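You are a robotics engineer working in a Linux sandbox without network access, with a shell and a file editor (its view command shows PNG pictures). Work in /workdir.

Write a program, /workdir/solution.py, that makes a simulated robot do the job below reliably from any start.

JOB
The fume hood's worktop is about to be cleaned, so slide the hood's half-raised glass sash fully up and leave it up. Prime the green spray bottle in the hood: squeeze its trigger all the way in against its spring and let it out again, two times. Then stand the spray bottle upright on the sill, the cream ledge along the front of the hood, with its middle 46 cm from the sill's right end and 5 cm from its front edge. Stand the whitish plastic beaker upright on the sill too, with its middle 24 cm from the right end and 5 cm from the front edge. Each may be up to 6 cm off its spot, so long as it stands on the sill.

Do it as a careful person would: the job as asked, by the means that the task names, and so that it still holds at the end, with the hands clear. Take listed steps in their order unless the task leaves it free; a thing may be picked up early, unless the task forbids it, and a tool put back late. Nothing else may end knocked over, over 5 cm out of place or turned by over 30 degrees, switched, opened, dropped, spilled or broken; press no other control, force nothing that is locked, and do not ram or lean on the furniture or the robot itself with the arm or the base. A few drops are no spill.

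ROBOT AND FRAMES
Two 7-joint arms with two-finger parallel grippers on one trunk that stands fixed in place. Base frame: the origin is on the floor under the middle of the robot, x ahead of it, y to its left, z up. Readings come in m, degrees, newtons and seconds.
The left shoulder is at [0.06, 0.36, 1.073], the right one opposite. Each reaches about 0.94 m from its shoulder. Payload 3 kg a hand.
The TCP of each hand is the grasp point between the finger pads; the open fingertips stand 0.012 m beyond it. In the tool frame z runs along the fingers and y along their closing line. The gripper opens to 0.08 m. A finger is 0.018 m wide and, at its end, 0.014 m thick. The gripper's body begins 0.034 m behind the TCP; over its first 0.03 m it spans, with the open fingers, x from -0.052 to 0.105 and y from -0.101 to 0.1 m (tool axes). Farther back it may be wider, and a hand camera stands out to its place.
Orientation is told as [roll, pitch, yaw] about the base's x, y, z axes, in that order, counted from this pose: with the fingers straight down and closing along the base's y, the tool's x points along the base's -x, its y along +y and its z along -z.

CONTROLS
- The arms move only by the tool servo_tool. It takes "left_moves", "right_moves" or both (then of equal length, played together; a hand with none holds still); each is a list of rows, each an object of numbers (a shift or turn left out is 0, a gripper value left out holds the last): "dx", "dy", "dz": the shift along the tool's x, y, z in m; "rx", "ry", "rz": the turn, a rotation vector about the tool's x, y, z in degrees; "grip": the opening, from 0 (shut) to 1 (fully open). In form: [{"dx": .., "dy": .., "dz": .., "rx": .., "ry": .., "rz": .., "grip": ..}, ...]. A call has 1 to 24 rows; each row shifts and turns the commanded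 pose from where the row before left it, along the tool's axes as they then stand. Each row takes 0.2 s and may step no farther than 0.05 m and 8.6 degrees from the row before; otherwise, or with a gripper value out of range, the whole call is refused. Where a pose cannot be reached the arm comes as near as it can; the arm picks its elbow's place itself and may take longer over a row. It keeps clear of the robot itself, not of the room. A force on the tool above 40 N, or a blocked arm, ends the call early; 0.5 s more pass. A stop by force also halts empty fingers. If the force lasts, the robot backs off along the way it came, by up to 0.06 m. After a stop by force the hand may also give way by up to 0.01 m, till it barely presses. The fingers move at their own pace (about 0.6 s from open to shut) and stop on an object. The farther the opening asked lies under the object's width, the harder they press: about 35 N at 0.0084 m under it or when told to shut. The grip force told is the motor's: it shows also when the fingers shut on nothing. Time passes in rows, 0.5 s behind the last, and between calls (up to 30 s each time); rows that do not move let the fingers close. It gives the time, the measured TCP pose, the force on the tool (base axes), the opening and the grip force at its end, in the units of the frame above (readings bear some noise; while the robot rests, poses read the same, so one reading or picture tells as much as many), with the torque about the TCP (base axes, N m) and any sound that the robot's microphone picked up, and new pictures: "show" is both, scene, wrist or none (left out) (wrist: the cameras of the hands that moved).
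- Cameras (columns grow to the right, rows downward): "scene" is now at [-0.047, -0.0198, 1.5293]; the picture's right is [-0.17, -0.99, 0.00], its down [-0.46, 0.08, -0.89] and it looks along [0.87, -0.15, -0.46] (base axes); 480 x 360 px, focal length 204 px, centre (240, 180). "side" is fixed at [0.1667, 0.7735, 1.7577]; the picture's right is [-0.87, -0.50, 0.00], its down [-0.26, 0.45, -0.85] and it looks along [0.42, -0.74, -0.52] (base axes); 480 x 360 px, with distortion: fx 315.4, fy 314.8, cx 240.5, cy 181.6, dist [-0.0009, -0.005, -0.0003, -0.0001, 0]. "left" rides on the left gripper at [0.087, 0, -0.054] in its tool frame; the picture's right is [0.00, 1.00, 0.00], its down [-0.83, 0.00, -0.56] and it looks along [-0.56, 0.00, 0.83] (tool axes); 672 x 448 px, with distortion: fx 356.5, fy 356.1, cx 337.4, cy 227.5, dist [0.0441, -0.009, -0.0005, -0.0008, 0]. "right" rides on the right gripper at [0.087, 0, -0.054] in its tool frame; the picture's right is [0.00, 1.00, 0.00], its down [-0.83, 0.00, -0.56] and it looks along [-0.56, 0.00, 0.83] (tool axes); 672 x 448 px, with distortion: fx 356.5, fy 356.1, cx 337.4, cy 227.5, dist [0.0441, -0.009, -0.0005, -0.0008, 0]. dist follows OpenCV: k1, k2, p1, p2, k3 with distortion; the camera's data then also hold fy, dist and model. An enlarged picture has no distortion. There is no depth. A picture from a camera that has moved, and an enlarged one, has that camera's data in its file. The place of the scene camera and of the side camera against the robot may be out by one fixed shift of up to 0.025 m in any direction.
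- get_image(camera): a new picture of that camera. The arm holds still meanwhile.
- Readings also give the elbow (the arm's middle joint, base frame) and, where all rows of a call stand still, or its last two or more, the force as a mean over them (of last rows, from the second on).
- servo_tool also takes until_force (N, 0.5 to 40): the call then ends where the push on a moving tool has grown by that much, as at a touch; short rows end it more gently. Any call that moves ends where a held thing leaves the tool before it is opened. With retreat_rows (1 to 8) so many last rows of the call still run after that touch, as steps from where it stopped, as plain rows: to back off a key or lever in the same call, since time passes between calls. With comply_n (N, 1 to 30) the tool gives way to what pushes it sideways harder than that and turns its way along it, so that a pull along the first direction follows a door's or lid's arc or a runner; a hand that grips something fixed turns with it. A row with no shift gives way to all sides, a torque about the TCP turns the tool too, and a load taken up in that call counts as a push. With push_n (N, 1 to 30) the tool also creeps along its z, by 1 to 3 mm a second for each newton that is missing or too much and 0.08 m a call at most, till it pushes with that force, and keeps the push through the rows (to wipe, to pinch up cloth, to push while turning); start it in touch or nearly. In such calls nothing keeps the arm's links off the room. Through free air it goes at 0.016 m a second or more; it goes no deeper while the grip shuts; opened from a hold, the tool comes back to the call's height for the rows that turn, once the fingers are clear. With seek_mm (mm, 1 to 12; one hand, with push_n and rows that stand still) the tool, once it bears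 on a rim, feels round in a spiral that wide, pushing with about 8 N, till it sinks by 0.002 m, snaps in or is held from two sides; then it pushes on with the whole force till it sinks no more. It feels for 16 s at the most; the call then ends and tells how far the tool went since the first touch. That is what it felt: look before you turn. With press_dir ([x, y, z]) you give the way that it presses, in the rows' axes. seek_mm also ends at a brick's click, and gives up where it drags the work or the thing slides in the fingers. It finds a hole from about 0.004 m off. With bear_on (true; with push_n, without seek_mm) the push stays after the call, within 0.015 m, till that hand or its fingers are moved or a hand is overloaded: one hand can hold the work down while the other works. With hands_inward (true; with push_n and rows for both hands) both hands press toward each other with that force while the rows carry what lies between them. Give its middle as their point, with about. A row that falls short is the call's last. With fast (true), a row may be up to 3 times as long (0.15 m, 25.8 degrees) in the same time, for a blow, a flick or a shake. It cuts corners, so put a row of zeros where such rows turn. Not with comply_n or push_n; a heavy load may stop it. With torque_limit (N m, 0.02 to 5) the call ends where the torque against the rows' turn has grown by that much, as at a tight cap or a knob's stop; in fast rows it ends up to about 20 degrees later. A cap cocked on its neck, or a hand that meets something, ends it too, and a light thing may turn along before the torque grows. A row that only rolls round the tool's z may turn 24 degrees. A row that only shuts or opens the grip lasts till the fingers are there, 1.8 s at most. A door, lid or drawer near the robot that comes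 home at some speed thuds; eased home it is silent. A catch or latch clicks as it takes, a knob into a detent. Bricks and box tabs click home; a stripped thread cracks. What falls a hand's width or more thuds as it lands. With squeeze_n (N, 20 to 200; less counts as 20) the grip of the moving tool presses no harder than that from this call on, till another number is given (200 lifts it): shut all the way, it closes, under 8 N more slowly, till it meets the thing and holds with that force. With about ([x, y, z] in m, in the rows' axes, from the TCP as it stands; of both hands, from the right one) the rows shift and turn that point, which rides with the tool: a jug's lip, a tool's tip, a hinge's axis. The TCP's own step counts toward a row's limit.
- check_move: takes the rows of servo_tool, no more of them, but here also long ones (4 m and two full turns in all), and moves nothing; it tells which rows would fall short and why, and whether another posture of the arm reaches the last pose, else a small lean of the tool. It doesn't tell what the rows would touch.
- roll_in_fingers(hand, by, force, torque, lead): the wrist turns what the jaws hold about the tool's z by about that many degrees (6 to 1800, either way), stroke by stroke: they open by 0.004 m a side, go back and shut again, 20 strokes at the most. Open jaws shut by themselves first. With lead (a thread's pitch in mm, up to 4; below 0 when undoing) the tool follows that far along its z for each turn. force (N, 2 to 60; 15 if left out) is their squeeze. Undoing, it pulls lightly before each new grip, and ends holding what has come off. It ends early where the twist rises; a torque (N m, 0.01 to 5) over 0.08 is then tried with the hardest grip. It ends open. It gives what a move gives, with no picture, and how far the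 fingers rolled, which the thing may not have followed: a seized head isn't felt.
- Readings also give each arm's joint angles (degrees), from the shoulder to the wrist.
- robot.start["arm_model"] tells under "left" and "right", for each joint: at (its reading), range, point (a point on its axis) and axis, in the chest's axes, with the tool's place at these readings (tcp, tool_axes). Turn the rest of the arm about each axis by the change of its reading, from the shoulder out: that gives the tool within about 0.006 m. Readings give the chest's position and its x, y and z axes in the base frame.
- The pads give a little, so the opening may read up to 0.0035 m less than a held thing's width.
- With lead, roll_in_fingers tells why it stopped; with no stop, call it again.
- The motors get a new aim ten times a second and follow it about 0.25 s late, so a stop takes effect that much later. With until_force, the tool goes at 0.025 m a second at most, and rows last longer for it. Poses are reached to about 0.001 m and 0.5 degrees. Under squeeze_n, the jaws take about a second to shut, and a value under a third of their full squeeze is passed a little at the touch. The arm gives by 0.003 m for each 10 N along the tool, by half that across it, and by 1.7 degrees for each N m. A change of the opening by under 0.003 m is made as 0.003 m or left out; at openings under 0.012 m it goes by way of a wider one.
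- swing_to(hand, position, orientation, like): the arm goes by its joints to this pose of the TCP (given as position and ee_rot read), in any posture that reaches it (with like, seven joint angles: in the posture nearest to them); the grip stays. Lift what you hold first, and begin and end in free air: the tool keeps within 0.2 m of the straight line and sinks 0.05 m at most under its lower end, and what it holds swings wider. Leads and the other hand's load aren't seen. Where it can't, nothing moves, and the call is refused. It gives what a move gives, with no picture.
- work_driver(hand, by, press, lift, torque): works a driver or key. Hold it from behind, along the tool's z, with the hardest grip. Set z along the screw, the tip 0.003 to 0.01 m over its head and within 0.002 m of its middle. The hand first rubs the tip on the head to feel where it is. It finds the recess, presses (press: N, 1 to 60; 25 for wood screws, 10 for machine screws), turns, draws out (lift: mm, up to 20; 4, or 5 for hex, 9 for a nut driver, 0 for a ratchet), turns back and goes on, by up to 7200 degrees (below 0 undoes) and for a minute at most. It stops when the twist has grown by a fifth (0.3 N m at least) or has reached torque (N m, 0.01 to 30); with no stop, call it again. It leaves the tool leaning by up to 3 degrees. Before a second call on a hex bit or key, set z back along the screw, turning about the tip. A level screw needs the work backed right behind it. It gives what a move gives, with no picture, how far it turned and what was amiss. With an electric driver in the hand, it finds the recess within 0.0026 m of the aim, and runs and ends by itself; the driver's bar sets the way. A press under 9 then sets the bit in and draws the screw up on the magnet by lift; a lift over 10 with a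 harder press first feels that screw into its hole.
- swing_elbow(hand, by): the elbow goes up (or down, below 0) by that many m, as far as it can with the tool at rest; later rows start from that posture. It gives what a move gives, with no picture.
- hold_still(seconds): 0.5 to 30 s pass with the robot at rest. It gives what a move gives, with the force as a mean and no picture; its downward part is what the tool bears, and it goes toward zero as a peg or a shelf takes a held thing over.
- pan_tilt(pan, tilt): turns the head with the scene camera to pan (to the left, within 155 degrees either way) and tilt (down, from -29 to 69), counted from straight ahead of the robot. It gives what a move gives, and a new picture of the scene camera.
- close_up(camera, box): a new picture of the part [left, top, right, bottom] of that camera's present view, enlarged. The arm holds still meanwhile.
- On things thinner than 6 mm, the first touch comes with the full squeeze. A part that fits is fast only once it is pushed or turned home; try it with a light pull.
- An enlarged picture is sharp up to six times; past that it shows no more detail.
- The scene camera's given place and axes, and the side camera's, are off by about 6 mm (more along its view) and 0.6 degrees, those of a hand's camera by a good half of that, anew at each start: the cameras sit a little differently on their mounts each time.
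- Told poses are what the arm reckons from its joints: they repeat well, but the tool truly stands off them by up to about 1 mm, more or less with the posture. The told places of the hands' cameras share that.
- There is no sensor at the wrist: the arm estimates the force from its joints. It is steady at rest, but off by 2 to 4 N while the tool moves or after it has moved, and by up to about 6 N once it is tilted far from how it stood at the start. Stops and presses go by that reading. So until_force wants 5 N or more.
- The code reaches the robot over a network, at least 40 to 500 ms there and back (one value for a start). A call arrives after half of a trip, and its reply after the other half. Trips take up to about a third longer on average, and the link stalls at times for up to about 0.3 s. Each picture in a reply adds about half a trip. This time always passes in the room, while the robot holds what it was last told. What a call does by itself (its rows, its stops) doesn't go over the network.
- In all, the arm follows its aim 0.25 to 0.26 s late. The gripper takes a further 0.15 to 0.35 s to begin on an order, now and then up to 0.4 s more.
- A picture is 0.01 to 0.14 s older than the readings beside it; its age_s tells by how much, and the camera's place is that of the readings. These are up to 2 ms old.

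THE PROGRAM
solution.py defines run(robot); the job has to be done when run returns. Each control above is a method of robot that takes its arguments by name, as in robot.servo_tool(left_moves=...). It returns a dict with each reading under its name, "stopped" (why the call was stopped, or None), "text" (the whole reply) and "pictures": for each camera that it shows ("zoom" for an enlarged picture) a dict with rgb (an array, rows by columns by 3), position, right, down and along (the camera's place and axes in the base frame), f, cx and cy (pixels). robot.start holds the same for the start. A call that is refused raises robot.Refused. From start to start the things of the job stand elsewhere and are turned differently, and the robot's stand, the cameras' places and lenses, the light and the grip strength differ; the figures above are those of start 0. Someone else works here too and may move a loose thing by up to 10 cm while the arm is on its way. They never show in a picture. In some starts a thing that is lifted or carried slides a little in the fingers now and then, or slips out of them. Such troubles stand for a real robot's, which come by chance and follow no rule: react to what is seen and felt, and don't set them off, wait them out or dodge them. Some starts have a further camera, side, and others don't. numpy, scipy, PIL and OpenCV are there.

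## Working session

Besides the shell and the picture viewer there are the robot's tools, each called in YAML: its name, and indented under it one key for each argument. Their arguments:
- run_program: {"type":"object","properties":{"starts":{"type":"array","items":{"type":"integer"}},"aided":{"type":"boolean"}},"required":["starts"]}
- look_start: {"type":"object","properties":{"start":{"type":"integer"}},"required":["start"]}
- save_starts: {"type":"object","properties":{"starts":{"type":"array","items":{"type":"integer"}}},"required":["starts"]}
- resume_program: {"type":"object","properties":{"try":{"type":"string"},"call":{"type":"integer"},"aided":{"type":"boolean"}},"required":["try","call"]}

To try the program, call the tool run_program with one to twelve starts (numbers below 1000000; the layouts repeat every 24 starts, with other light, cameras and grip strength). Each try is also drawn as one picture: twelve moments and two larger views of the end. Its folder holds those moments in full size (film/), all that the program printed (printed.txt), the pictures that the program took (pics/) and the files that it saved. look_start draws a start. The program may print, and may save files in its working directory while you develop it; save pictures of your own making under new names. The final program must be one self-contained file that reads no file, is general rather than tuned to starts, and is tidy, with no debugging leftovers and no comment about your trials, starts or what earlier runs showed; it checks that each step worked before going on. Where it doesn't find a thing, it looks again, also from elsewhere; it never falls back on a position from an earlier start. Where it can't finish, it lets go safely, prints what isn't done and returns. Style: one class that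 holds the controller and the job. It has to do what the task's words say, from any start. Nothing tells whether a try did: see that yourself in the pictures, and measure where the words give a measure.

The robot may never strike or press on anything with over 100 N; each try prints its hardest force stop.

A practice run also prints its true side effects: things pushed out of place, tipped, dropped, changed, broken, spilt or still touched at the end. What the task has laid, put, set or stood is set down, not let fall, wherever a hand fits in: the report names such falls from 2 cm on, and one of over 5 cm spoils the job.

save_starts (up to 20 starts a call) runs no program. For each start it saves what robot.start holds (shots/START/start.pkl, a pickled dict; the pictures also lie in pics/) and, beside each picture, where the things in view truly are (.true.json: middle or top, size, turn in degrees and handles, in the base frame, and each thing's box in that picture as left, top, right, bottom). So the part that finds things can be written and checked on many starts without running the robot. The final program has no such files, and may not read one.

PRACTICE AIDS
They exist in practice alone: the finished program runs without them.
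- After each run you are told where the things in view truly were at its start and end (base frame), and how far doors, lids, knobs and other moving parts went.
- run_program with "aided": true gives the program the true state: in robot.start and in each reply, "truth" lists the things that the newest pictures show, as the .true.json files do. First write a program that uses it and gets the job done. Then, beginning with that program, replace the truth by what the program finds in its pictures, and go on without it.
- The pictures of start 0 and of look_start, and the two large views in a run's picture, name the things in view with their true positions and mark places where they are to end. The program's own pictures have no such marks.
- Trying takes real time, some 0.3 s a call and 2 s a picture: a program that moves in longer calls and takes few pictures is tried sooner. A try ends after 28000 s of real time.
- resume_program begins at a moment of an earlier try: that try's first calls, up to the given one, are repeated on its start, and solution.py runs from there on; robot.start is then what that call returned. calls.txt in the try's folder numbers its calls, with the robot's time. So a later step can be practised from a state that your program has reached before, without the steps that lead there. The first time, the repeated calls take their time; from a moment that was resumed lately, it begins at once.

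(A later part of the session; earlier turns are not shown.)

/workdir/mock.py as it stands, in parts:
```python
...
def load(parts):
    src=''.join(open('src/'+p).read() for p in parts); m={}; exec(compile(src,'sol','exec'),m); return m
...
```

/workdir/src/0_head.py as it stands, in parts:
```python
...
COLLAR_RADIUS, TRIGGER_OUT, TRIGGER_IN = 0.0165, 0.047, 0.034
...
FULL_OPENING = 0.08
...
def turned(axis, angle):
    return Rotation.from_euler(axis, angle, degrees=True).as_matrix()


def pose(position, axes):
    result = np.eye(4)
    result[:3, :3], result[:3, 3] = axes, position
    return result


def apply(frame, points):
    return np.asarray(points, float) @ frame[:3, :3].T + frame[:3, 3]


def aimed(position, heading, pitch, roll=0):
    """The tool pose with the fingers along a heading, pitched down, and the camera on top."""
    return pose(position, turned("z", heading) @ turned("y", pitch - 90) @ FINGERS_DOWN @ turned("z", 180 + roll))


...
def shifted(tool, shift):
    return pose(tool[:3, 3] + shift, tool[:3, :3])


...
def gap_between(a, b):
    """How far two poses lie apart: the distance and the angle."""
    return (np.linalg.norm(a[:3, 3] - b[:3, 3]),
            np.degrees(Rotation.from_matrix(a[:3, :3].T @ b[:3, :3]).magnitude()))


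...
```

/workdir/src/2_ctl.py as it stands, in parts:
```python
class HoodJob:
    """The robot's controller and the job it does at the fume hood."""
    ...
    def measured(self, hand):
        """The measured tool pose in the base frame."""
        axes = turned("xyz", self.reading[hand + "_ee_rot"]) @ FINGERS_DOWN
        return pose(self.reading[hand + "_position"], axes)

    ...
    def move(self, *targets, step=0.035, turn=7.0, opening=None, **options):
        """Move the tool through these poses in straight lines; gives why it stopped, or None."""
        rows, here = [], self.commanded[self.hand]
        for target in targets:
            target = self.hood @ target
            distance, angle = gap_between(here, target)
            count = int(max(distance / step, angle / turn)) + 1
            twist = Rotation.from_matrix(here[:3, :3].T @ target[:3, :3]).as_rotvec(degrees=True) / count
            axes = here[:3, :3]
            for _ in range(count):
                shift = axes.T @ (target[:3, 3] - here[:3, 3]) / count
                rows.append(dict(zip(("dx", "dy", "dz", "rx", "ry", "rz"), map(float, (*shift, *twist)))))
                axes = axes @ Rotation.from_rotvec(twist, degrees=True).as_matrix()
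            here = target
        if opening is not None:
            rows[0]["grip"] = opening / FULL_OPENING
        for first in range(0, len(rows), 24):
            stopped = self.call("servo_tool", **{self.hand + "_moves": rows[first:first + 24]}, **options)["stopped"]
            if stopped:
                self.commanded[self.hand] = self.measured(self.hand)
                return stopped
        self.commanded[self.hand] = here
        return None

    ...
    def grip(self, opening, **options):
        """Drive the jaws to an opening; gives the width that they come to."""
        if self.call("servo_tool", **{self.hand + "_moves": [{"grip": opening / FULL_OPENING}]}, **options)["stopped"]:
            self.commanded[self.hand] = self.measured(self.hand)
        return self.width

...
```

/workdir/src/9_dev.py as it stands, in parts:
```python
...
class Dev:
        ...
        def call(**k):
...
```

View /workdir/tmp/m.png

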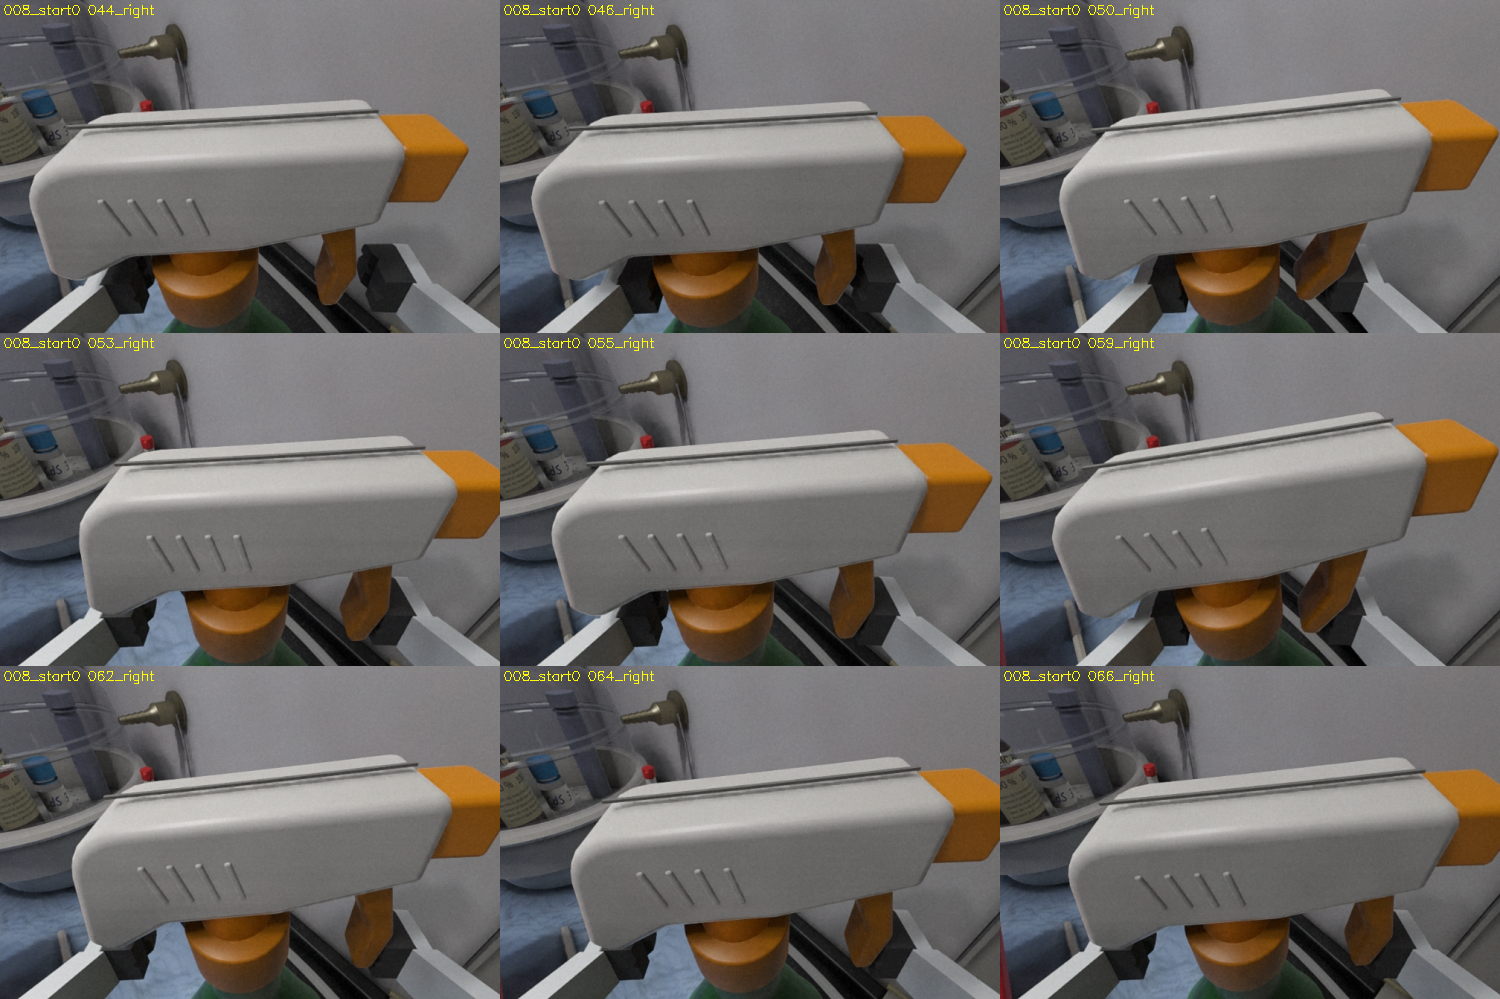

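```bash
cd /workdir; for s in 1 10 5 2; do echo == $s; sed "s/\['heard.*//; s/F=None w=None g=None {'camera': 'right'}//; s/| beaker.*//; s/; the commanded.*//; s/servo_too//; s/stopped in row/STOP/; s/(right hand): the force on the tool//" runs/007_start$s/printed.txt | cut -c1-150 | grep -v get_image | awk '/find bottle/{f=1} f' | grep -v 'w=0.0[67][09][0-9] g=0.[01]   *$' | head -$([ $s = 1 ] && echo 48 || echo 36) | grep -E 'PIC|STOP|g=[0-9][0-9]'; done; grep -h "limit\|STOP\|stopped" runs/007_start*/printed.txt | grep "p=\[ *0.01" | cut -c1-200
```

```text
== 1
      PIC find bottle | bottle [0.1726 0.1263 0.896 ] n=154 tilt=0 
      PIC glance bottle | bottle [0.1726 0.1263 0.896 ] n=154 tilt=0 
 23 t=  46.5   1 r p=[0.1653 0.1324 1.1109] h=-26 pi=60 F=[-1.1, -0.7, -0.4] w=0.0241 g=35.7 {'squeeze_n': 200}  
 24 t=  49.2  10 r p=[0.1414 0.1341 1.1225] h=-59 pi=60 F=[1.0, -0.6, -6.3] w=0.0238 g=35.7   
 25 t=  51.8   9 r p=[0.1418 0.134  1.1114] h=-59 pi=60 F=[0.5, -0.1, -6.4] w=0.0238 g=36.2 {'until_force': 6} STOP 9  changed by as much as was asked
      PIC find bottle | bottle [0.1462 0.1236 0.896 ] n=120 tilt=1 
      PIC glance bottle | bottle [0.1462 0.1236 0.896 ] n=120 tilt=1 
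 33 t=  66.8   1 r p=[0.1418 0.1247 1.0355] h=-5 pi=-0 F=[-1.8, 1.4, -3.4] w=0.0337 g=36.1 {'squeeze_n': 200}  
 34 t=  70.3  13 r p=[0.142  0.1284 1.0468] h=-50 pi=-0 F=[1.1, 0.4, -10.4] w=0.0337 g=36.1   
 35 t=  72.8   9 r p=[0.1432 0.1281 1.0355] h=-50 pi=-0 F=[0.0, 1.7, -8.0] w=0.0337 g=36.7 {'until_force': 6} STOP 9  changed by as much as was asked
      PIC find bottle | bottle [0.1468 0.1248 0.896 ] n=75 tilt=1 
      PIC glance bottle | bottle [0.1468 0.1248 0.896 ] n=75 tilt=1 
 44 t=  85.7   2 r p=[0.1459 0.134  1.0587] h=-15 pi=3 F=[-0.3, 3.4, -2.2] w=0.0502 g=35.8   
 45 t=  86.7   1 r p=[0.146  0.1335 1.0592] h=-15 pi=3 F=[-0.3, 3.5, -2.1] w=0.0502 g=35.9   
 49 t=  92.3   2 r p=[0.1456 0.1334 1.0592] h=-15 pi=3 F=[-0.5, 2.6, -2.8] w=0.0492 g=35.2   
 50 t=  93.2   1 r p=[0.1456 0.1333 1.0592] h=-15 pi=3 F=[-0.5, 2.6, -2.9] w=0.0492 g=35.1   
      PIC find bottle | bottle [0.1588 0.1348 0.896 ] n=75 tilt=3 
      PIC glance bottle | bottle [0.1588 0.1348 0.896 ] n=75 tilt=3 
 59 t= 105.8   1 r p=[0.1539 0.1362 1.0346] h=-25 pi=-0 F=[-0.4, 2.8, -4.0] w=0.0356 g=36.1 {'squeeze_n': 200}  
 60 t= 111.3  24 r p=[0.0347 0.3587 1.076 ] h=-13 pi=-0 F=[-0.5, 2.1, -8.7] w=0.0356 g=35.7   
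 61 t= 113.7   8 r p=[0.0418 0.4611 1.0716] h=-10 pi=-0 F=[-1.6, 2.1, -8.6] w=0.0297 g=36.3   
 62 t= 116.0  11 r p=[0.0417 0.4608 1.0622] h=-10 pi=-0 F=[-0.9, 1.6, -7.0] w=0.0297 g=36.1 {'until_force': 6} STOP 8  changed by as much as was asked
      PIC find bottle | bottle [0.041  0.4595 0.918 ] n=90 tilt=0 
      PIC find beaker | bottle [0.041  0.4595 0.918 ] n=90 tilt=0 
      PIC glance beaker | bottle [0.041  0.4595 0.918 ] n=90 tilt=0 
 72 t= 130.5   1 r p=[0.124  0.3158 0.9784] h=10 pi=30 F=[-2.9, 0.9, -1.1] w=0.0601 g=17.5 {'squeeze_n': 20}  
 73 t= 134.3  15 r p=[0.0415 0.2386 1.0167] h=10 pi=30 F=[-2.2, 1.6, -1.4] w=0.0601 g=16.8   
 74 t= 137.5  11 r p=[0.0415 0.2386 0.9995] h=10 pi=30 F=[-0.6, 0.9, 0.0] w=0.0601 g=17.2 {'until_force': 6} STOP 11  changed by as much as was asked
      PIC find beaker | bottle [0.041  0.4595 0.918 ] n=90 tilt=0 
== 10
      PIC find bottle | bottle [0.1767 0.1115 0.896 ] n=88 tilt=0 
      PIC glance bottle | bottle [0.1767 0.1115 0.896 ] n=88 tilt=0 
 24 t=  41.4   2 r p=[0.174  0.1202 1.0586] h=-11 pi=3 F=[-1.0, 0.6, -1.3] w=0.051 g=24.7   
 25 t=  42.2   1 r p=[0.174  0.1203 1.0586] h=-11 pi=3 F=[-1.0, 0.5, -1.3] w=0.051 g=25.6   
 29 t=  47.4   2 r p=[0.1739 0.1202 1.0589] h=-11 pi=3 F=[-1.6, 0.6, -0.7] w=0.051 g=26.3   
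 30 t=  48.2   1 r p=[0.1739 0.1203 1.0589] h=-11 pi=3 F=[-1.6, 0.7, -0.7] w=0.051 g=26.2   
      PIC find bottle | bottle [0.1757 0.1225 0.896 ] n=95 tilt=0 
      PIC glance bottle | bottle [0.1747 0.1225 0.896 ] n=95 tilt=0 
 39 t=  59.2   1 r p=[0.1708 0.1238 1.0351] h=-15 pi=-0 F=[-3.3, 0.6, -0.5] w=0.0333 g=26.4 {'squeeze_n': 200}  
 40 t=  64.7  24 r p=[0.0358 0.3317 1.0764] h=-19 pi=0 F=[-2.9, -0.2, -6.4] w=0.0279 g=25.9   
 41 t=  67.3  10 r p=[0.0413 0.4607 1.0733] h=-20 pi=-0 F=[-2.5, 1.1, -6.5] w=0.0279 g=25.9   
 42 t=  69.7  11 r p=[0.0429 0.4609 1.0621] h=-20 pi=-0 F=[-1.6, 0.6, -3.5] w=0.0279 g=26.5 {'until_force': 6} STOP 9  changed by as much as was asked
      PIC find bottle | bottle [0.0463 0.4635 0.918 ] n=85 tilt=0 
      PIC find beaker | bottle [0.0463 0.4635 0.918 ] n=85 tilt=0 
      PIC glance beaker | bottle [0.0463 0.4635 0.918 ] n=85 tilt=0 
 52 t=  84.6   1 r p=[0.1227 0.3174 0.9777] h=10 pi=30 F=[-3.8, 0.9, 1.7] w=0.0598 g=17.7 {'squeeze_n': 20}  
 53 t=  88.2  15 r p=[0.04   0.2391 1.0153] h=10 pi=30 F=[-3.3, 1.6, 0.3] w=0.0598 g=18.2   
 54 t=  91.2  11 r p=[0.0406 0.2393 0.9975] h=10 pi=30 F=[-2.8, 1.4, 2.9] w=0.0598 g=17.4 {'until_force': 6} STOP 11  changed by as much as was asked
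      PIC find beaker | bottle [0.0463 0.4635 0.918 ] n=85 tilt=0 
== 5
      PIC find bottle | bottle [0.1495 0.0856 0.894 ] n=-4 tilt=5 
      PIC glance bottle | bottle [0.1495 0.0856 0.894 ] n=-4 tilt=5 
 22 t=  41.8   1 r p=[0.1461 0.091  1.0327] h=-60 pi=0 F=[3.6, 0.7, 1.5] w=0.0355 g=37.4 {'squeeze_n': 200}  
 23 t=  45.4  15 r p=[0.1397 0.1273 1.0467] h=-5 pi=0 F=[4.6, -2.4, -6.2] w=0.0281 g=37.4   
 24 t=  47.1   9 r p=[0.1398 0.1274 1.0429] h=-5 pi=0 F=[4.5, -3.3, -4.3] w=0.0281 g=37.4 {'until_force': 6} STOP 5  changed by as much as was asked
      PIC find bottle | bottle [0.1407 0.1274 0.896 ] n=51 tilt=1 
      PIC glance bottle | bottle [0.1407 0.1274 0.896 ] n=51 tilt=1 
 33 t=  58.7   2 r p=[0.1444 0.1349 1.0583] h=-39 pi=3 F=[4.5, -0.7, 0.4] w=0.0491 g=35.2   
 34 t=  59.6   1 r p=[0.1444 0.135  1.0583] h=-39 pi=3 F=[4.6, -0.6, 0.5] w=0.049 g=35.0   
 38 t=  65.0   2 r p=[0.1446 0.1351 1.0581] h=-39 pi=3 F=[5.5, -0.3, -0.3] w=0.0485 g=36.7   
 39 t=  65.8   1 r p=[0.1446 0.1351 1.0581] h=-39 pi=3 F=[5.4, -0.4, -0.2] w=0.0485 g=36.8   
      PIC find bottle | bottle [0.1579 0.1382 0.896 ] n=53 tilt=3 
      PIC glance bottle | bottle [0.1569 0.1382 0.896 ] n=53 tilt=3 
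 48 t=  77.5   1 r p=[0.1536 0.1388 1.0343] h=-25 pi=-0 F=[4.4, -1.3, 0.8] w=0.0356 g=36.8 {'squeeze_n': 200}  
 49 t=  83.1  24 r p=[0.0361 0.357  1.0756] h=4 pi=-0 F=[3.9, -3.7, -5.8] w=0.0281 g=37.7   
 50 t=  85.3   8 r p=[0.0422 0.4582 1.0724] h=10 pi=-0 F=[3.9, -3.2, -6.6] w=0.0281 g=36.9   
 51 t=  87.5  11 r p=[0.0423 0.4583 1.0638] h=10 pi=-0 F=[3.6, -3.6, -3.9] w=0.0281 g=36.9 {'until_force': 6} STOP 8  changed by as much as was asked
== 2
      PIC find bottle | bottle [0.1589 0.1275 0.896 ] n=-17 tilt=0 
      PIC glance bottle | bottle [0.1589 0.1275 0.896 ] n=-17 tilt=0 
 22 t=  47.2   1 r p=[0.1559 0.1304 1.0364] h=-50 pi=-0 F=[2.4, -0.9, 1.2] w=0.0321 g=21.0 {'squeeze_n': 200}  
 23 t=  50.6  13 r p=[0.1414 0.1256 1.0483] h=-5 pi=0 F=[1.4, -0.3, -3.8] w=0.0281 g=21.0   
 24 t=  52.5   9 r p=[0.1414 0.1254 1.0428] h=-5 pi=0 F=[0.9, -0.8, -0.4] w=0.0281 g=20.7 {'until_force': 6} STOP 6  changed by as much as was asked
      PIC find bottle | bottle [0.1442 0.1277 0.896 ] n=23 tilt=0 
      PIC glance bottle | bottle [0.1442 0.1277 0.896 ] n=23 tilt=0 
 33 t=  67.5   2 r p=[0.1521 0.1309 1.0585] h=-55 pi=3 F=[3.8, -3.0, -0.1] w=0.05 g=20.0   
 34 t=  68.5   1 r p=[0.1521 0.1307 1.0589] h=-55 pi=3 F=[4.1, -2.9, 0.1] w=0.05 g=20.3   
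 38 t=  75.9   2 r p=[0.1516 0.1311 1.0585] h=-55 pi=3 F=[2.0, -2.7, 0.3] w=0.0496 g=21.1   
 39 t=  76.9   1 r p=[0.1516 0.131  1.0589] h=-55 pi=3 F=[1.9, -2.6, 0.4] w=0.0496 g=21.0   
      PIC find bottle | bottle [0.155  0.1372 0.896 ] n=34 tilt=1 
      PIC glance bottle | bottle [0.155  0.1372 0.896 ] n=34 tilt=1 
 48 t=  92.2   1 r p=[0.152  0.1382 1.0346] h=-35 pi=-0 F=[2.7, -1.3, 1.8] w=0.0357 g=20.8 {'squeeze_n': 200}  
 49 t=  98.0  24 r p=[0.0354 0.3573 1.0755] h=10 pi=-0 F=[1.0, -0.3, -2.9] w=0.0281 g=21.5   
 50 t= 100.5   8 r p=[0.0418 0.4571 1.0718] h=20 pi=0 F=[-0.4, 0.0, -2.4] w=0.0281 g=20.8   
 51 t= 102.7  11 r p=[0.0422 0.457  1.0641] h=20 pi=0 F=[0.0, 0.4, 0.3] w=0.0281 g=20.7 {'until_force': 6} STOP 7  changed by as much as was asked
      PIC find bottle | bottle [0.0453 0.4585 0.918 ] n=85 tilt=0 
      PIC find beaker | bottle [0.0453 0.4585 0.918 ] n=85 tilt=0 
      PIC glance beaker | bottle [0.0453 0.4585 0.918 ] n=85 tilt=0 
 10 t=  22.9 servo_too 19 r p=[0.0154 0.1839 1.467 ] h=-0 pi=1 F=[-0.5, -3.2, -13.0] w=0.0069 g=34.8 {'until_force': 14} stopped in row 3 (right hand): the force on the tool passed its limit at 47 N (
 11 t=  24.1 servo_too 21 r p=[0.0154 0.1839 1.467 ] h=-0 pi=1 F=[3.1, -0.7, -11.4] w=0.0069 g=35.1 {'until_force': 14} stopped in row 3 (right hand): the force on the tool changed by as much as was a
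  9 t=  24.1 servo_too 21 r p=[0.0153 0.185  1.4674] h=0 pi=0 F=[-3.8, 1.6, -16.4] w=0.0069 g=36.1 {'until_force': 14} stopped in row 21 (right hand): the force on the tool changed by as much as was a
 10 t=  25.3 servo_too 21 r p=[0.0153 0.185  1.4674] h=0 pi=0 F=[-3.3, 1.9, -17.1] w=0.0069 g=35.4 {'until_force': 14} stopped in row 3 (right hand): the force on the tool changed by as much as was as
  9 t=  22.1 servo_too 20 r p=[0.0151 0.1854 1.4656] h=-0 pi=0 F=[-4.6, -1.5, -15.3] w=0.0071 g=26.1 {'until_force': 14} stopped in row 20 (right hand): the force on the tool changed by as much as was
 10 t=  23.3 servo_too 21 r p=[0.0152 0.1854 1.4656] h=0 pi=0 F=[-3.6, -1.9, -15.7] w=0.0071 g=25.7 {'until_force': 14} stopped in row 3 (right hand): the force on the tool changed by as much as was a
  9 t=  24.1 servo_too 21 r p=[0.0147 0.184  1.467 ] h=0 pi=1 F=[-4.2, -0.5, -14.1] w=0.0071 g=21.2 {'until_force': 14} stopped in row 21 (right hand): the force on the tool changed by as much as was 
 10 t=  25.4 servo_too 21 r p=[0.0148 0.184  1.467 ] h=0 pi=1 F=[-1.5, 0.1, -13.8] w=0.0071 g=20.7 {'until_force': 14} stopped in row 3 (right hand): the force on the tool changed by as much as was as
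  9 t=  21.2 servo_too 21 r p=[0.0157 0.1857 1.4658] h=0 pi=1 F=[-1.4, 2.7, -19.0] w=0.007 g=21.1 {'until_force': 14} stopped in row 20 (right hand): the force on the tool changed by as much as was as
 10 t=  22.4 servo_too 21 r p=[0.0157 0.1857 1.4658] h=0 pi=1 F=[-1.0, 1.6, -18.4] w=0.007 g=20.5 {'until_force': 14} stopped in row 3 (right hand): the force on the tool changed by as much as was ask
  9 t=  21.6 servo_too 21 r p=[0.0148 0.1843 1.4669] h=0 pi=-0 F=[3.5, -1.8, -15.8] w=0.007 g=37.2 {'until_force': 14} stopped in row 21 (right hand): the force on the tool changed by as much as was a
 10 t=  22.8 servo_too 21 r p=[0.0148 0.1843 1.4669] h=0 pi=-0 F=[3.4, -1.6, -15.2] w=0.007 g=36.4 {'until_force': 14} stopped in row 3 (right hand): the force on the tool changed by as much as was as
```

```bash
cd /workdir; cat > src/x2.py <<'E'

def state(d, j, tag):
    j.call("get_image", camera="right")
    b = d.truth_db["bench cleaner bottle"]; t = d.truth_db["bench cleaner bottle trigger"]
    Hi = np.linalg.inv(j.hood); Ti = np.linalg.inv(j.measured("right"))
    print("   >>", tag, "centre", apply(Hi, b["centre"]).round(4), "yaw", b["yaw"], "tilt", b["tilt"], b["foot_top_z"], "trig", t.get("now"), "pivot in tool", apply(Ti, t["pivot"]).round(4), "w", j.width)
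    return apply(Hi, t["pivot"]), b["yaw"] + 180

def run(robot):
    np.set_printoptions(suppress=True)
    d = Dev(robot); j = d.job = HoodJob(d)
    j.hood = pose((0.705, -0.26, 0), np.eye(3))
    free = COLLAR_RADIUS + TRIGGER_OUT
    for z, roll, shift, force in [(0.163, 3, 0.0065, 200), (0.163, 5, 0.0065, 200), (0.163, 0, 0.013, 200), (0.167, 3, 0.0065, 200), (0.163, 3, 0.0065, 20), (0.163, 2, 0.01, 20)]:
        for _ in range(2):
            p, n = state(d, j, "open")
            ahead = turned("z", n)[:, 0]
            mid = p - ahead * 0.0195; mid[2] = 0.896 + z
            hold = aimed(mid, -41, 3)
            if gap_between(hold, j.tool)[0] < 0.0015: break
            j.move(hold)
        print("TRIAL", z, roll, shift, force)
        side = np.sign(hold[:3, 1] @ ahead)
        home = shifted(hold, -hold[:3, 1] * side * shift) @ pose((0, 0, 0), turned("z", roll * side))
        j.grip(free + 0.006, squeeze_n=force)
        j.move(home, step=shift / 1.9, opening=0); j.grip(0); state(d, j, "pressed")
        j.move(hold, step=shift / 1.9, opening=FULL_OPENING); j.grip(FULL_OPENING)
    state(d, j, "open")
E
cat src/0_head.py src/2_ctl.py src/3_stub.py src/4_job.py src/9_dev.py src/x2.py > solution.py; python3 -c "
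from solution import *
h=aimed((0,0,0),-41,3); a=turned('z',-131)[:,0]; s=np.sign(h[:3,1]@a); print(s, apply(h@pose((0,0,0),turned('z',3*s)),(0,.025*s,0)))"
```

```text
1.0 [-0.01643068 -0.01879696 -0.00130661]
```

resume_program:
  try: "007_start0"
  call: 33
  aided: true

```text
start 0: the program ran to its end; ended at 105 s after 57 calls; force stops 0; side effects: spray trigger is still touched; picture: runs/009_start0/film.png
truly, at the start (base frame, m): hood sash middle [0.76, 0.25, 1.601], slid to 0.24 (shut 0.0, open 0.4); bench cleaner bottle middle [0.874, -0.131, 1.009], turned 9.0 degrees; bench cleaner bottle trigger middle [0.843, -0.135, 1.077], turned to -0.0 degrees (shut 0.0, open 20.0); hood sill top [0.764, 0.15, 0.918], turned -90.0 degrees; plastic beaker middle [0.834, 0.058, 0.945], turned -90.0 degrees; hood light switch middle [0.691, -0.323, 1.403], turned to 8.0 degrees (shut -8.0, open 8.0)
truly, at the end (base frame, m): hood sash middle [0.76, 0.25, 1.801], slid to 0.44 (shut 0.0, open 0.4); bench cleaner bottle middle [0.83, -0.197, 1.009], turned 47.0 degrees; bench cleaner bottle trigger middle [0.81, -0.22, 1.077], turned to -0.0 degrees (shut 0.0, open 20.0); hood sill top [0.764, 0.15, 0.918], turned -90.0 degrees; plastic beaker middle [0.834, 0.058, 0.945], turned -90.0 degrees; mantle socket switch middle [0.691, -0.31, 0.959], turned to 2.7 degrees (shut -8.0, open 8.0); desiccator tube middle [0.801, -0.223, 0.848]; red marker middle [0.897, -0.045, 0.903], turned -92.0 degrees; mantle plug middle [0.689, -0.343, 0.944], turned -90.0 degrees; white stirring rod middle [0.947, -0.063, 0.9], turned -93.0 degrees; desiccator stopcock middle [1.087, -0.207, 1.021], turned to 0.0 degrees (shut 0.0, open 90.0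); mantle cord middle [0.767, -0.018, 0.85]; red cooling bath middle [0.962, 0.043, 0.947], turned -90.0 degrees; water pump middle [0.957, 0.061, 0.946], turned -90.0 degrees; red cap middle [1.18, -0.074, 1.084], turned -42.0 degrees; desiccator lid middle [1.192, -0.114, 1.082], turned -90.0 degrees
truly, parts that move: hood sash slides from 0 (shut) to 400 (open) mm: 240 at the start, 240 to 440 on the way, 440 at the end; bench cleaner bottle trigger turns from 0 (shut) to 20 (open) degrees: -0 at the start, -0 to 20 on the way, -0 at the end; hood light switch turns from -8 (shut) to 8 (open) degrees: 8 at the start, 8 to 8 on the way, 8 at the end; mantle socket switch turns from -8 (shut) to 8 (open) degrees: -0.1 at the start, -8.6 to 11.7 on the way, 2.7 at the end; side clamp screw turns from 0 (shut) to 180 (open) degrees: 0 at the start, 0 to 0 on the way, 0 at the end; desiccator stopcock turns from 0 (shut) to 90 (open) degrees: 0 at the start, 0 to 0 on the way, 0 at the end
[0.896, 1.121] trig -0.0 pivot in tool [ 0.0394  0.0194 -0.0024] w 0.0798
TRIAL 0.163 3 0.0065 20
 41 t=  87.7 servo_too  1 r p=[0.1213 0.0937 1.0595] h=-41 pi=3 F=[2.0, 1.7, 1.1] w=0.0699 g=0.1 {'squeeze_n': 20} 
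 42 t=  89.6 servo_too  2 r p=[0.1249 0.0986 1.0587] h=-41 pi=3 F=[3.4, 2.7, -0.4] w=0.0523 g=9.9  
 43 t=  91.2 servo_too  1 r p=[0.1251 0.0975 1.0593] h=-41 pi=3 F=[3.2, 1.3, -0.5] w=0.0502 g=17.2  
 44 t=   0.0 get_image  0 r p=[0.1251 0.0975 1.0593] h=-41 pi=3 F=None w=None g=None {'camera': 'right'} 
   >> pressed centre [0.124 0.095 1.011] yaw 48.0 tilt 3 [0.896, 1.126] trig 20.0 pivot in tool [ 0.0439  0.0229 -0.0027] w 0.0502
 45 t=  93.6 servo_too  2 r p=[0.1208 0.0936 1.0597] h=-41 pi=3 F=[3.0, 0.2, 0.3] w=0.08 g=0.0  
 46 t=  94.4 servo_too  1 r p=[0.1208 0.0935 1.0595] h=-41 pi=3 F=[3.3, 0.5, -0.5] w=0.08 g=0.1  
 47 t=   0.0 get_image  0 r p=[0.1208 0.0935 1.0595] h=-41 pi=3 F=None w=None g=None {'camera': 'right'} 
   >> open centre [0.125 0.084 1.01 ] yaw 47.0 tilt 2 [0.896, 1.124] trig -0.0 pivot in tool [0.043  0.0276 0.0064] w 0.08
 48 t=  95.4 servo_too  1 r p=[0.1218 0.0814 1.0595] h=-41 pi=3 F=[1.4, 0.8, 0.3] w=0.08 g=0.0  
 49 t=   0.0 get_image  0 r p=[0.1218 0.0814 1.0595] h=-41 pi=3 F=None w=None g=None {'camera': 'right'} 
   >> open centre [0.124 0.077 1.009] yaw 50.0 tilt 1 [0.895, 1.122] trig -0.0 pivot in tool [0.0398 0.0287 0.0036] w 0.08
 50 t=  96.3 servo_too  1 r p=[0.1189 0.0719 1.0594] h=-41 pi=3 F=[2.4, 1.1, -0.8] w=0.08 g=0.1  
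TRIAL 0.163 2 0.01 20
 51 t=  97.6 servo_too  1 r p=[0.1188 0.0717 1.0594] h=-41 pi=3 F=[2.5, 0.9, -0.9] w=0.0699 g=0.1 {'squeeze_n': 20} 
 52 t=  99.9 servo_too  2 r p=[0.1261 0.0791 1.0589] h=-41 pi=3 F=[3.0, 2.9, 1.3] w=0.0506 g=13.3  
 53 t= 101.5 servo_too  1 r p=[0.1253 0.0785 1.0593] h=-41 pi=3 F=[2.2, 2.0, -0.7] w=0.0504 g=20.9  
 54 t=   0.0 get_image  0 r p=[0.1253 0.0785 1.0593] h=-41 pi=3 F=None w=None g=None {'camera': 'right'} 
   >> pressed centre [0.124 0.077 1.01 ] yaw 50.0 tilt 2 [0.896, 1.125] trig 20.0 pivot in tool [ 0.0435  0.0237 -0.0029] w 0.0504
 55 t= 103.9 servo_too  2 r p=[0.1198 0.0705 1.0594] h=-41 pi=3 F=[2.2, 1.8, 1.1] w=0.08 g=0.1  
 56 t= 104.7 servo_too  1 r p=[0.1198 0.0706 1.0595] h=-41 pi=3 F=[2.4, 2.1, 0.3] w=0.08 g=0.1  
 57 t=   0.0 get_image  0 r p=[0.1198 0.0706 1.0595] h=-41 pi=3 F=None w=None g=None {'camera': 'right'} 
   >> open centre [0.125 0.063 1.009] yaw 47.0 tilt 1 [0.896, 1.122] trig -0.0 pivot in tool [0.04   0.0284 0.0074] w 0.08
```

```bash
cd /workdir; grep -E ">>|TRIAL|stopped" runs/009_start0/printed.txt | cut -c1-220
```

```text
   >> open centre [0.139 0.118 1.009] yaw 49.0 tilt 0 [0.896, 1.121] trig -0.0 pivot in tool [0.0407 0.0194 0.0001] w 0.08
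   >> open centre [0.139 0.118 1.009] yaw 49.0 tilt 0 [0.896, 1.121] trig -0.0 pivot in tool [ 0.0391  0.0191 -0.0018] w 0.08
TRIAL 0.163 3 0.0065 200
   >> pressed centre [0.136 0.116 1.011] yaw 49.0 tilt 3 [0.896, 1.125] trig 20.0 pivot in tool [ 0.0434  0.0225 -0.0024] w 0.0504
   >> open centre [0.132 0.111 1.009] yaw 49.0 tilt 0 [0.896, 1.122] trig -0.0 pivot in tool [ 0.0406  0.0287 -0.0024] w 0.08
   >> open centre [0.132 0.111 1.009] yaw 49.0 tilt 0 [0.896, 1.121] trig -0.0 pivot in tool [ 0.0398  0.0192 -0.0015] w 0.08
TRIAL 0.163 5 0.0065 200
   >> pressed centre [0.129 0.108 1.011] yaw 48.0 tilt 3 [0.897, 1.126] trig 20.0 pivot in tool [ 0.0453  0.022  -0.002 ] w 0.0496
   >> open centre [0.125 0.104 1.009] yaw 49.0 tilt 1 [0.896, 1.123] trig -0.0 pivot in tool [ 0.0406  0.0286 -0.0029] w 0.0798
   >> open centre [0.124 0.103 1.009] yaw 49.0 tilt 0 [0.896, 1.121] trig -0.0 pivot in tool [ 0.0395  0.022  -0.0011] w 0.0796
TRIAL 0.163 0 0.013 200
   >> pressed centre [0.127 0.105 1.011] yaw 48.0 tilt 4 [0.895, 1.127] trig 20.0 pivot in tool [ 0.0436  0.0237 -0.0032] w 0.0504
   >> open centre [0.123 0.097 1.009] yaw 48.0 tilt 0 [0.896, 1.121] trig -0.0 pivot in tool [0.0404 0.0248 0.0018] w 0.08
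   >> open centre [0.123 0.097 1.009] yaw 48.0 tilt 0 [0.896, 1.121] trig -0.0 pivot in tool [ 0.0354  0.0196 -0.0021] w 0.08
TRIAL 0.167 3 0.0065 200
   >> pressed centre [0.124 0.097 1.009] yaw 48.0 tilt 0 [0.896, 1.121] trig 20.0 pivot in tool [ 0.0364  0.0236 -0.0016] w 0.0529
   >> open centre [0.126 0.099 1.009] yaw 48.0 tilt 0 [0.896, 1.121] trig -0.0 pivot in tool [ 0.0353  0.0167 -0.0014] w 0.0798
   >> open centre [0.126 0.099 1.009] yaw 48.0 tilt 0 [0.896, 1.121] trig -0.0 pivot in tool [ 0.0394  0.0194 -0.0024] w 0.0798
TRIAL 0.163 3 0.0065 20
   >> pressed centre [0.124 0.095 1.011] yaw 48.0 tilt 3 [0.896, 1.126] trig 20.0 pivot in tool [ 0.0439  0.0229 -0.0027] w 0.0502
   >> open centre [0.125 0.084 1.01 ] yaw 47.0 tilt 2 [0.896, 1.124] trig -0.0 pivot in tool [0.043  0.0276 0.0064] w 0.08
   >> open centre [0.124 0.077 1.009] yaw 50.0 tilt 1 [0.895, 1.122] trig -0.0 pivot in tool [0.0398 0.0287 0.0036] w 0.08
TRIAL 0.163 2 0.01 20
   >> pressed centre [0.124 0.077 1.01 ] yaw 50.0 tilt 2 [0.896, 1.125] trig 20.0 pivot in tool [ 0.0435  0.0237 -0.0029] w 0.0504
   >> open centre [0.125 0.063 1.009] yaw 47.0 tilt 1 [0.896, 1.122] trig -0.0 pivot in tool [0.04   0.0284 0.0074] w 0.08
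```

```bash
cd /workdir; sed -i 's/for z, roll, shift, force in .*/for z, roll, shift, force in [(0.167, 0, 0.0065, 200), (0.167, 0, 0.0055, 20), (0.169, 0, 0.0055, 200), (0.171, 0, 0.0055, 200), (0.1655, 0, 0.0055, 200), (0.167, 3, 0.0055, 200), (0.169, 0, 0.0055, 20)]:/; s/0.0015: break/0.001: break/; s/for _ in range(2):/for _ in range(1):/; s/mid = p - ahead \* 0.0195;/mid = p - ahead * 0.0195 - turned("z", -41)[:, 0] * 0.002;/' src/x2.py; cat src/0_head.py src/2_ctl.py src/3_stub.py src/4_job.py src/9_dev.py src/x2.py > solution.py
```

```text
(no output)
```

resume_program:
  try: "007_start0"
  call: 33
  aided: true

```text
start 0: the program ran to its end; ended at 104 s after 57 calls; force stops 0; side effects: none; picture: runs/010_start0/film.png
truly, at the start (base frame, m): hood sash middle [0.76, 0.25, 1.601], slid to 0.24 (shut 0.0, open 0.4); bench cleaner bottle middle [0.874, -0.131, 1.009], turned 9.0 degrees; bench cleaner bottle trigger middle [0.843, -0.135, 1.077], turned to -0.0 degrees (shut 0.0, open 20.0); hood sill top [0.764, 0.15, 0.918], turned -90.0 degrees; plastic beaker middle [0.834, 0.058, 0.945], turned -90.0 degrees; hood light switch middle [0.691, -0.323, 1.403], turned to 8.0 degrees (shut -8.0, open 8.0)
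truly, at the end (base frame, m): hood sash middle [0.76, 0.25, 1.801], slid to 0.44 (shut 0.0, open 0.4); bench cleaner bottle middle [0.845, -0.14, 1.009], turned 49.0 degrees; bench cleaner bottle trigger middle [0.825, -0.163, 1.077], turned to -0.0 degrees (shut 0.0, open 20.0); hood sill top [0.764, 0.15, 0.918], turned -90.0 degrees; plastic beaker middle [0.834, 0.058, 0.945], turned -90.0 degrees; red marker middle [0.897, -0.045, 0.903], turned -92.0 degrees; white stirring rod middle [0.947, -0.063, 0.9], turned -93.0 degrees; desiccator tube middle [0.802, -0.213, 0.848]; mantle socket switch middle [0.691, -0.31, 0.959], turned to -3.2 degrees (shut -8.0, open 8.0); red cooling bath middle [0.962, 0.043, 0.947], turned -90.0 degrees; desiccator stopcock middle [1.087, -0.207, 1.021], turned to 0.0 degrees (shut 0.0, open 90.0); mantle cord middle [0.767, -0.018, 0.85]; water pump middle [0.957, 0.061, 0.946], turned -90.0 degrees; mantle plug middle [0.689, -0.343, 0.944], turned -90.0 degrees; side clamp screw middle [0.98, 0.158, 1.072], turned to 0.0 degrees (shut 0.0, open 180.0); water feed hose middle [0.885, 0.186, 0.997]
truly, parts that move: hood sash slides from 0 (shut) to 400 (open) mm: 240 at the start, 240 to 440 on the way, 440 at the end; bench cleaner bottle trigger turns from 0 (shut) to 20 (open) degrees: -0 at the start, -0 to 20 on the way, -0 at the end; hood light switch turns from -8 (shut) to 8 (open) degrees: 8 at the start, 8 to 8 on the way, 8 at the end; mantle socket switch turns from -8 (shut) to 8 (open) degrees: -0.1 at the start, -10.6 to 13.6 on the way, -3.2 at the end; side clamp screw turns from 0 (shut) to 180 (open) degrees: 0 at the start, 0 to 0 on the way, 0 at the end; desiccator stopcock turns from 0 (shut) to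 90 (open) degrees: 0 at the start, 0 to 0 on the way, 0 at the end
r p=[0.1336 0.119  1.0622] h=-41 pi=3 F=[3.3, 3.0, 0.5] w=0.08 g=0.0  
 41 t=   0.0 get_image  0 r p=[0.1336 0.119  1.0622] h=-41 pi=3 F=None w=None g=None {'camera': 'right'} 
   >> open centre [0.14  0.121 1.009] yaw 47.0 tilt 0 [0.896, 1.121] trig -0.0 pivot in tool [0.037  0.0211 0.0012] w 0.08
 42 t=  91.2 servo_too  1 r p=[0.1331 0.1169 1.0641] h=-41 pi=3 F=[3.0, 2.7, -0.4] w=0.08 g=0.0  
TRIAL 0.167 3 0.0055 200
 43 t=  92.4 servo_too  1 r p=[0.133  0.117  1.0642] h=-41 pi=3 F=[2.9, 2.6, -0.3] w=0.0699 g=0.0 {'squeeze_n': 200} 
 44 t=  93.9 servo_too  2 r p=[0.1368 0.1203 1.0639] h=-41 pi=3 F=[1.1, 0.2, 0.9] w=0.0529 g=35.4  
 45 t=  94.7 servo_too  1 r p=[0.1368 0.1203 1.0639] h=-41 pi=3 F=[1.3, 0.1, 0.8] w=0.0529 g=35.6  
 46 t=   0.0 get_image  0 r p=[0.1368 0.1203 1.0639] h=-41 pi=3 F=None w=None g=None {'camera': 'right'} 
   >> pressed centre [0.14  0.12  1.009] yaw 47.0 tilt 1 [0.896, 1.122] trig 20.0 pivot in tool [ 0.0363  0.024  -0.0003] w 0.0529
 47 t=  96.3 servo_too  2 r p=[0.1338 0.1166 1.064 ] h=-41 pi=3 F=[2.6, 2.5, -0.4] w=0.08 g=0.0  
 48 t=  97.2 servo_too  1 r p=[0.1338 0.1167 1.064 ] h=-41 pi=3 F=[2.7, 2.7, -0.5] w=0.08 g=0.1  
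 49 t=   0.0 get_image  0 r p=[0.1338 0.1167 1.064 ] h=-41 pi=3 F=None w=None g=None {'camera': 'right'} 
   >> open centre [0.141 0.121 1.009] yaw 48.0 tilt 0 [0.896, 1.121] trig -0.0 pivot in tool [ 0.035   0.0182 -0.0003] w 0.08
 50 t=  98.1 servo_too  1 r p=[0.134  0.1181 1.0657] h=-41 pi=3 F=[2.4, 2.3, 0.0] w=0.08 g=0.1  
TRIAL 0.169 0 0.0055 20
 51 t=  99.5 servo_too  1 r p=[0.134  0.1181 1.0655] h=-41 pi=3 F=[2.4, 2.3, 0.0] w=0.0699 g=0.0 {'squeeze_n': 20} 
 52 t= 101.0 servo_too  2 r p=[0.1377 0.1227 1.0657] h=-41 pi=3 F=[1.6, 2.6, 0.3] w=0.0546 g=13.3  
 53 t= 101.9 servo_too  1 r p=[0.1378 0.1222 1.0656] h=-41 pi=3 F=[2.7, 3.1, 0.3] w=0.0531 g=18.5  
 54 t=   0.0 get_image  0 r p=[0.1378 0.1222 1.0656] h=-41 pi=3 F=None w=None g=None {'camera': 'right'} 
   >> pressed centre [0.14  0.121 1.01 ] yaw 49.0 tilt 1 [0.896, 1.123] trig 20.0 pivot in tool [0.0358 0.0239 0.001 ] w 0.0531
 55 t= 103.0 servo_too  2 r p=[0.1341 0.1182 1.066 ] h=-41 pi=3 F=[1.5, 2.2, 0.3] w=0.08 g=0.1  
 56 t= 103.8 servo_too  1 r p=[0.1341 0.1181 1.066 ] h=-41 pi=3 F=[1.4, 1.9, 0.3] w=0.08 g=0.0  
 57 t=   0.0 get_image  0 r p=[0.1341 0.1181 1.066 ] h=-41 pi=3 F=None w=None g=None {'camera': 'right'} 
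   >> open centre [0.14  0.12  1.009] yaw 49.0 tilt 0 [0.896, 1.121] trig -0.0 pivot in tool [0.0331 0.0208 0.0005] w 0.08
```

```bash
cd /workdir; grep -E ">>|TRIAL|stopped" runs/010_start0/printed.txt | cut -c1-220
```

```text
   >> open centre [0.139 0.118 1.009] yaw 49.0 tilt 0 [0.896, 1.121] trig -0.0 pivot in tool [0.0407 0.0194 0.0001] w 0.08
TRIAL 0.167 0 0.0065 200
   >> pressed centre [0.138 0.118 1.01 ] yaw 49.0 tilt 2 [0.896, 1.124] trig 20.0 pivot in tool [0.037  0.0245 0.0001] w 0.0529
   >> open centre [0.136 0.115 1.009] yaw 49.0 tilt 0 [0.896, 1.121] trig -0.0 pivot in tool [0.0358 0.0241 0.0002] w 0.0798
TRIAL 0.167 0 0.0055 20
   >> pressed centre [0.136 0.115 1.009] yaw 49.0 tilt 0 [0.896, 1.122] trig 20.0 pivot in tool [ 0.0371  0.0237 -0.0003] w 0.0531
   >> open centre [0.137 0.116 1.009] yaw 49.0 tilt 0 [0.896, 1.121] trig -0.0 pivot in tool [0.0352 0.0175 0.0002] w 0.08
TRIAL 0.169 0 0.0055 200
   >> pressed centre [0.137 0.116 1.009] yaw 49.0 tilt 1 [0.896, 1.122] trig 20.0 pivot in tool [0.0338 0.0243 0.0003] w 0.0531
   >> open centre [0.136 0.116 1.009] yaw 49.0 tilt 0 [0.896, 1.121] trig -0.0 pivot in tool [0.0331 0.0207 0.0004] w 0.08
TRIAL 0.171 0 0.0055 200
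   >> pressed centre [0.136 0.116 1.009] yaw 48.0 tilt 0 [0.896, 1.122] trig 20.0 pivot in tool [ 0.0329  0.0242 -0.0003] w 0.0533
   >> open centre [0.141 0.124 1.009] yaw 47.0 tilt 1 [0.896, 1.123] trig -0.0 pivot in tool [ 0.0314  0.0123 -0.0016] w 0.08
TRIAL 0.1655 0 0.0055 200
   >> pressed centre [0.139 0.121 1.01 ] yaw 46.0 tilt 1 [0.896, 1.123] trig 20.0 pivot in tool [0.0394 0.0243 0.0014] w 0.0525
   >> open centre [0.14  0.121 1.009] yaw 47.0 tilt 0 [0.896, 1.121] trig -0.0 pivot in tool [0.037  0.0211 0.0012] w 0.08
TRIAL 0.167 3 0.0055 200
   >> pressed centre [0.14  0.12  1.009] yaw 47.0 tilt 1 [0.896, 1.122] trig 20.0 pivot in tool [ 0.0363  0.024  -0.0003] w 0.0529
   >> open centre [0.141 0.121 1.009] yaw 48.0 tilt 0 [0.896, 1.121] trig -0.0 pivot in tool [ 0.035   0.0182 -0.0003] w 0.08
TRIAL 0.169 0 0.0055 20
   >> pressed centre [0.14  0.121 1.01 ] yaw 49.0 tilt 1 [0.896, 1.123] trig 20.0 pivot in tool [0.0358 0.0239 0.001 ] w 0.0531
   >> open centre [0.14  0.12  1.009] yaw 49.0 tilt 0 [0.896, 1.121] trig -0.0 pivot in tool [0.0331 0.0208 0.0005] w 0.08
```

```bash
cd /workdir; cat > tmp/f.py <<'E'
import sys; sys.path.insert(0,'.')
import pickle,numpy as np,cv2,glob
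rows=[]
for f in ['runs/007_start0/log_016.pkl','runs/007_start10/log_016.pkl','runs/007_start2/log_021.pkl']:
    f=f if glob.glob(f) else sorted(glob.glob(f.rsplit('/',1)[0]+'/log*'))[1]
    d=pickle.load(open(f,'rb')); p=d['pic']; print({k:v for k,v in p.items() if k!='rgb'},d['reading']['right_width'])
    im=p['rgb'][310:448]; im=np.hstack([im[:,60:260],im[:,420:620]])
    rows.append(cv2.resize((255*(im/255)**.6).astype(np.uint8),None,fx=3.5,fy=3.5,interpolation=cv2.INTER_CUBIC))
cv2.imwrite('tmp/m.png',np.vstack(rows)[:,:,::-1])
E
python3 tmp/f.py
```

```text
{'position': array([ 0.5939, -0.0368,  1.2524]), 'right': array([-0.0856, -0.9963,  0.0066]), 'down': array([-0.7748,  0.0624, -0.6292]), 'along': array([ 0.6264, -0.0591, -0.7773]), 'f': 356.5, 'cx': 337.4, 'cy': 227.5, 'fy': 356.1, 'dist': array([ 0.0441, -0.009 , -0.0005, -0.0008,  0.    ]), 'model': 'radial', 'age_s': 0.075} 0.08
{'position': array([ 0.5422, -0.0873,  1.2526]), 'right': array([-0.0835, -0.9965,  0.0037]), 'down': array([-0.773 ,  0.0624, -0.6313]), 'along': array([ 0.6288, -0.0556, -0.7755]), 'f': 356.5, 'cx': 337.4, 'cy': 227.5, 'fy': 356.1, 'dist': array([ 0.0441, -0.009 , -0.0005, -0.0008,  0.    ]), 'model': 'radial', 'age_s': 0.025} 0.0799
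{'position': array([ 0.5922, -0.139 ,  1.2536]), 'right': array([-0.0823, -0.9966,  0.    ]), 'down': array([-0.7751,  0.0639, -0.6287]), 'along': array([ 0.6265, -0.0518, -0.7776]), 'f': 356.5, 'cx': 337.4, 'cy': 227.5, 'fy': 356.1, 'dist': array([ 0.0441, -0.009 , -0.0005, -0.0008,  0.    ]), 'model': 'radial', 'age_s': 0.055} 0.08
```

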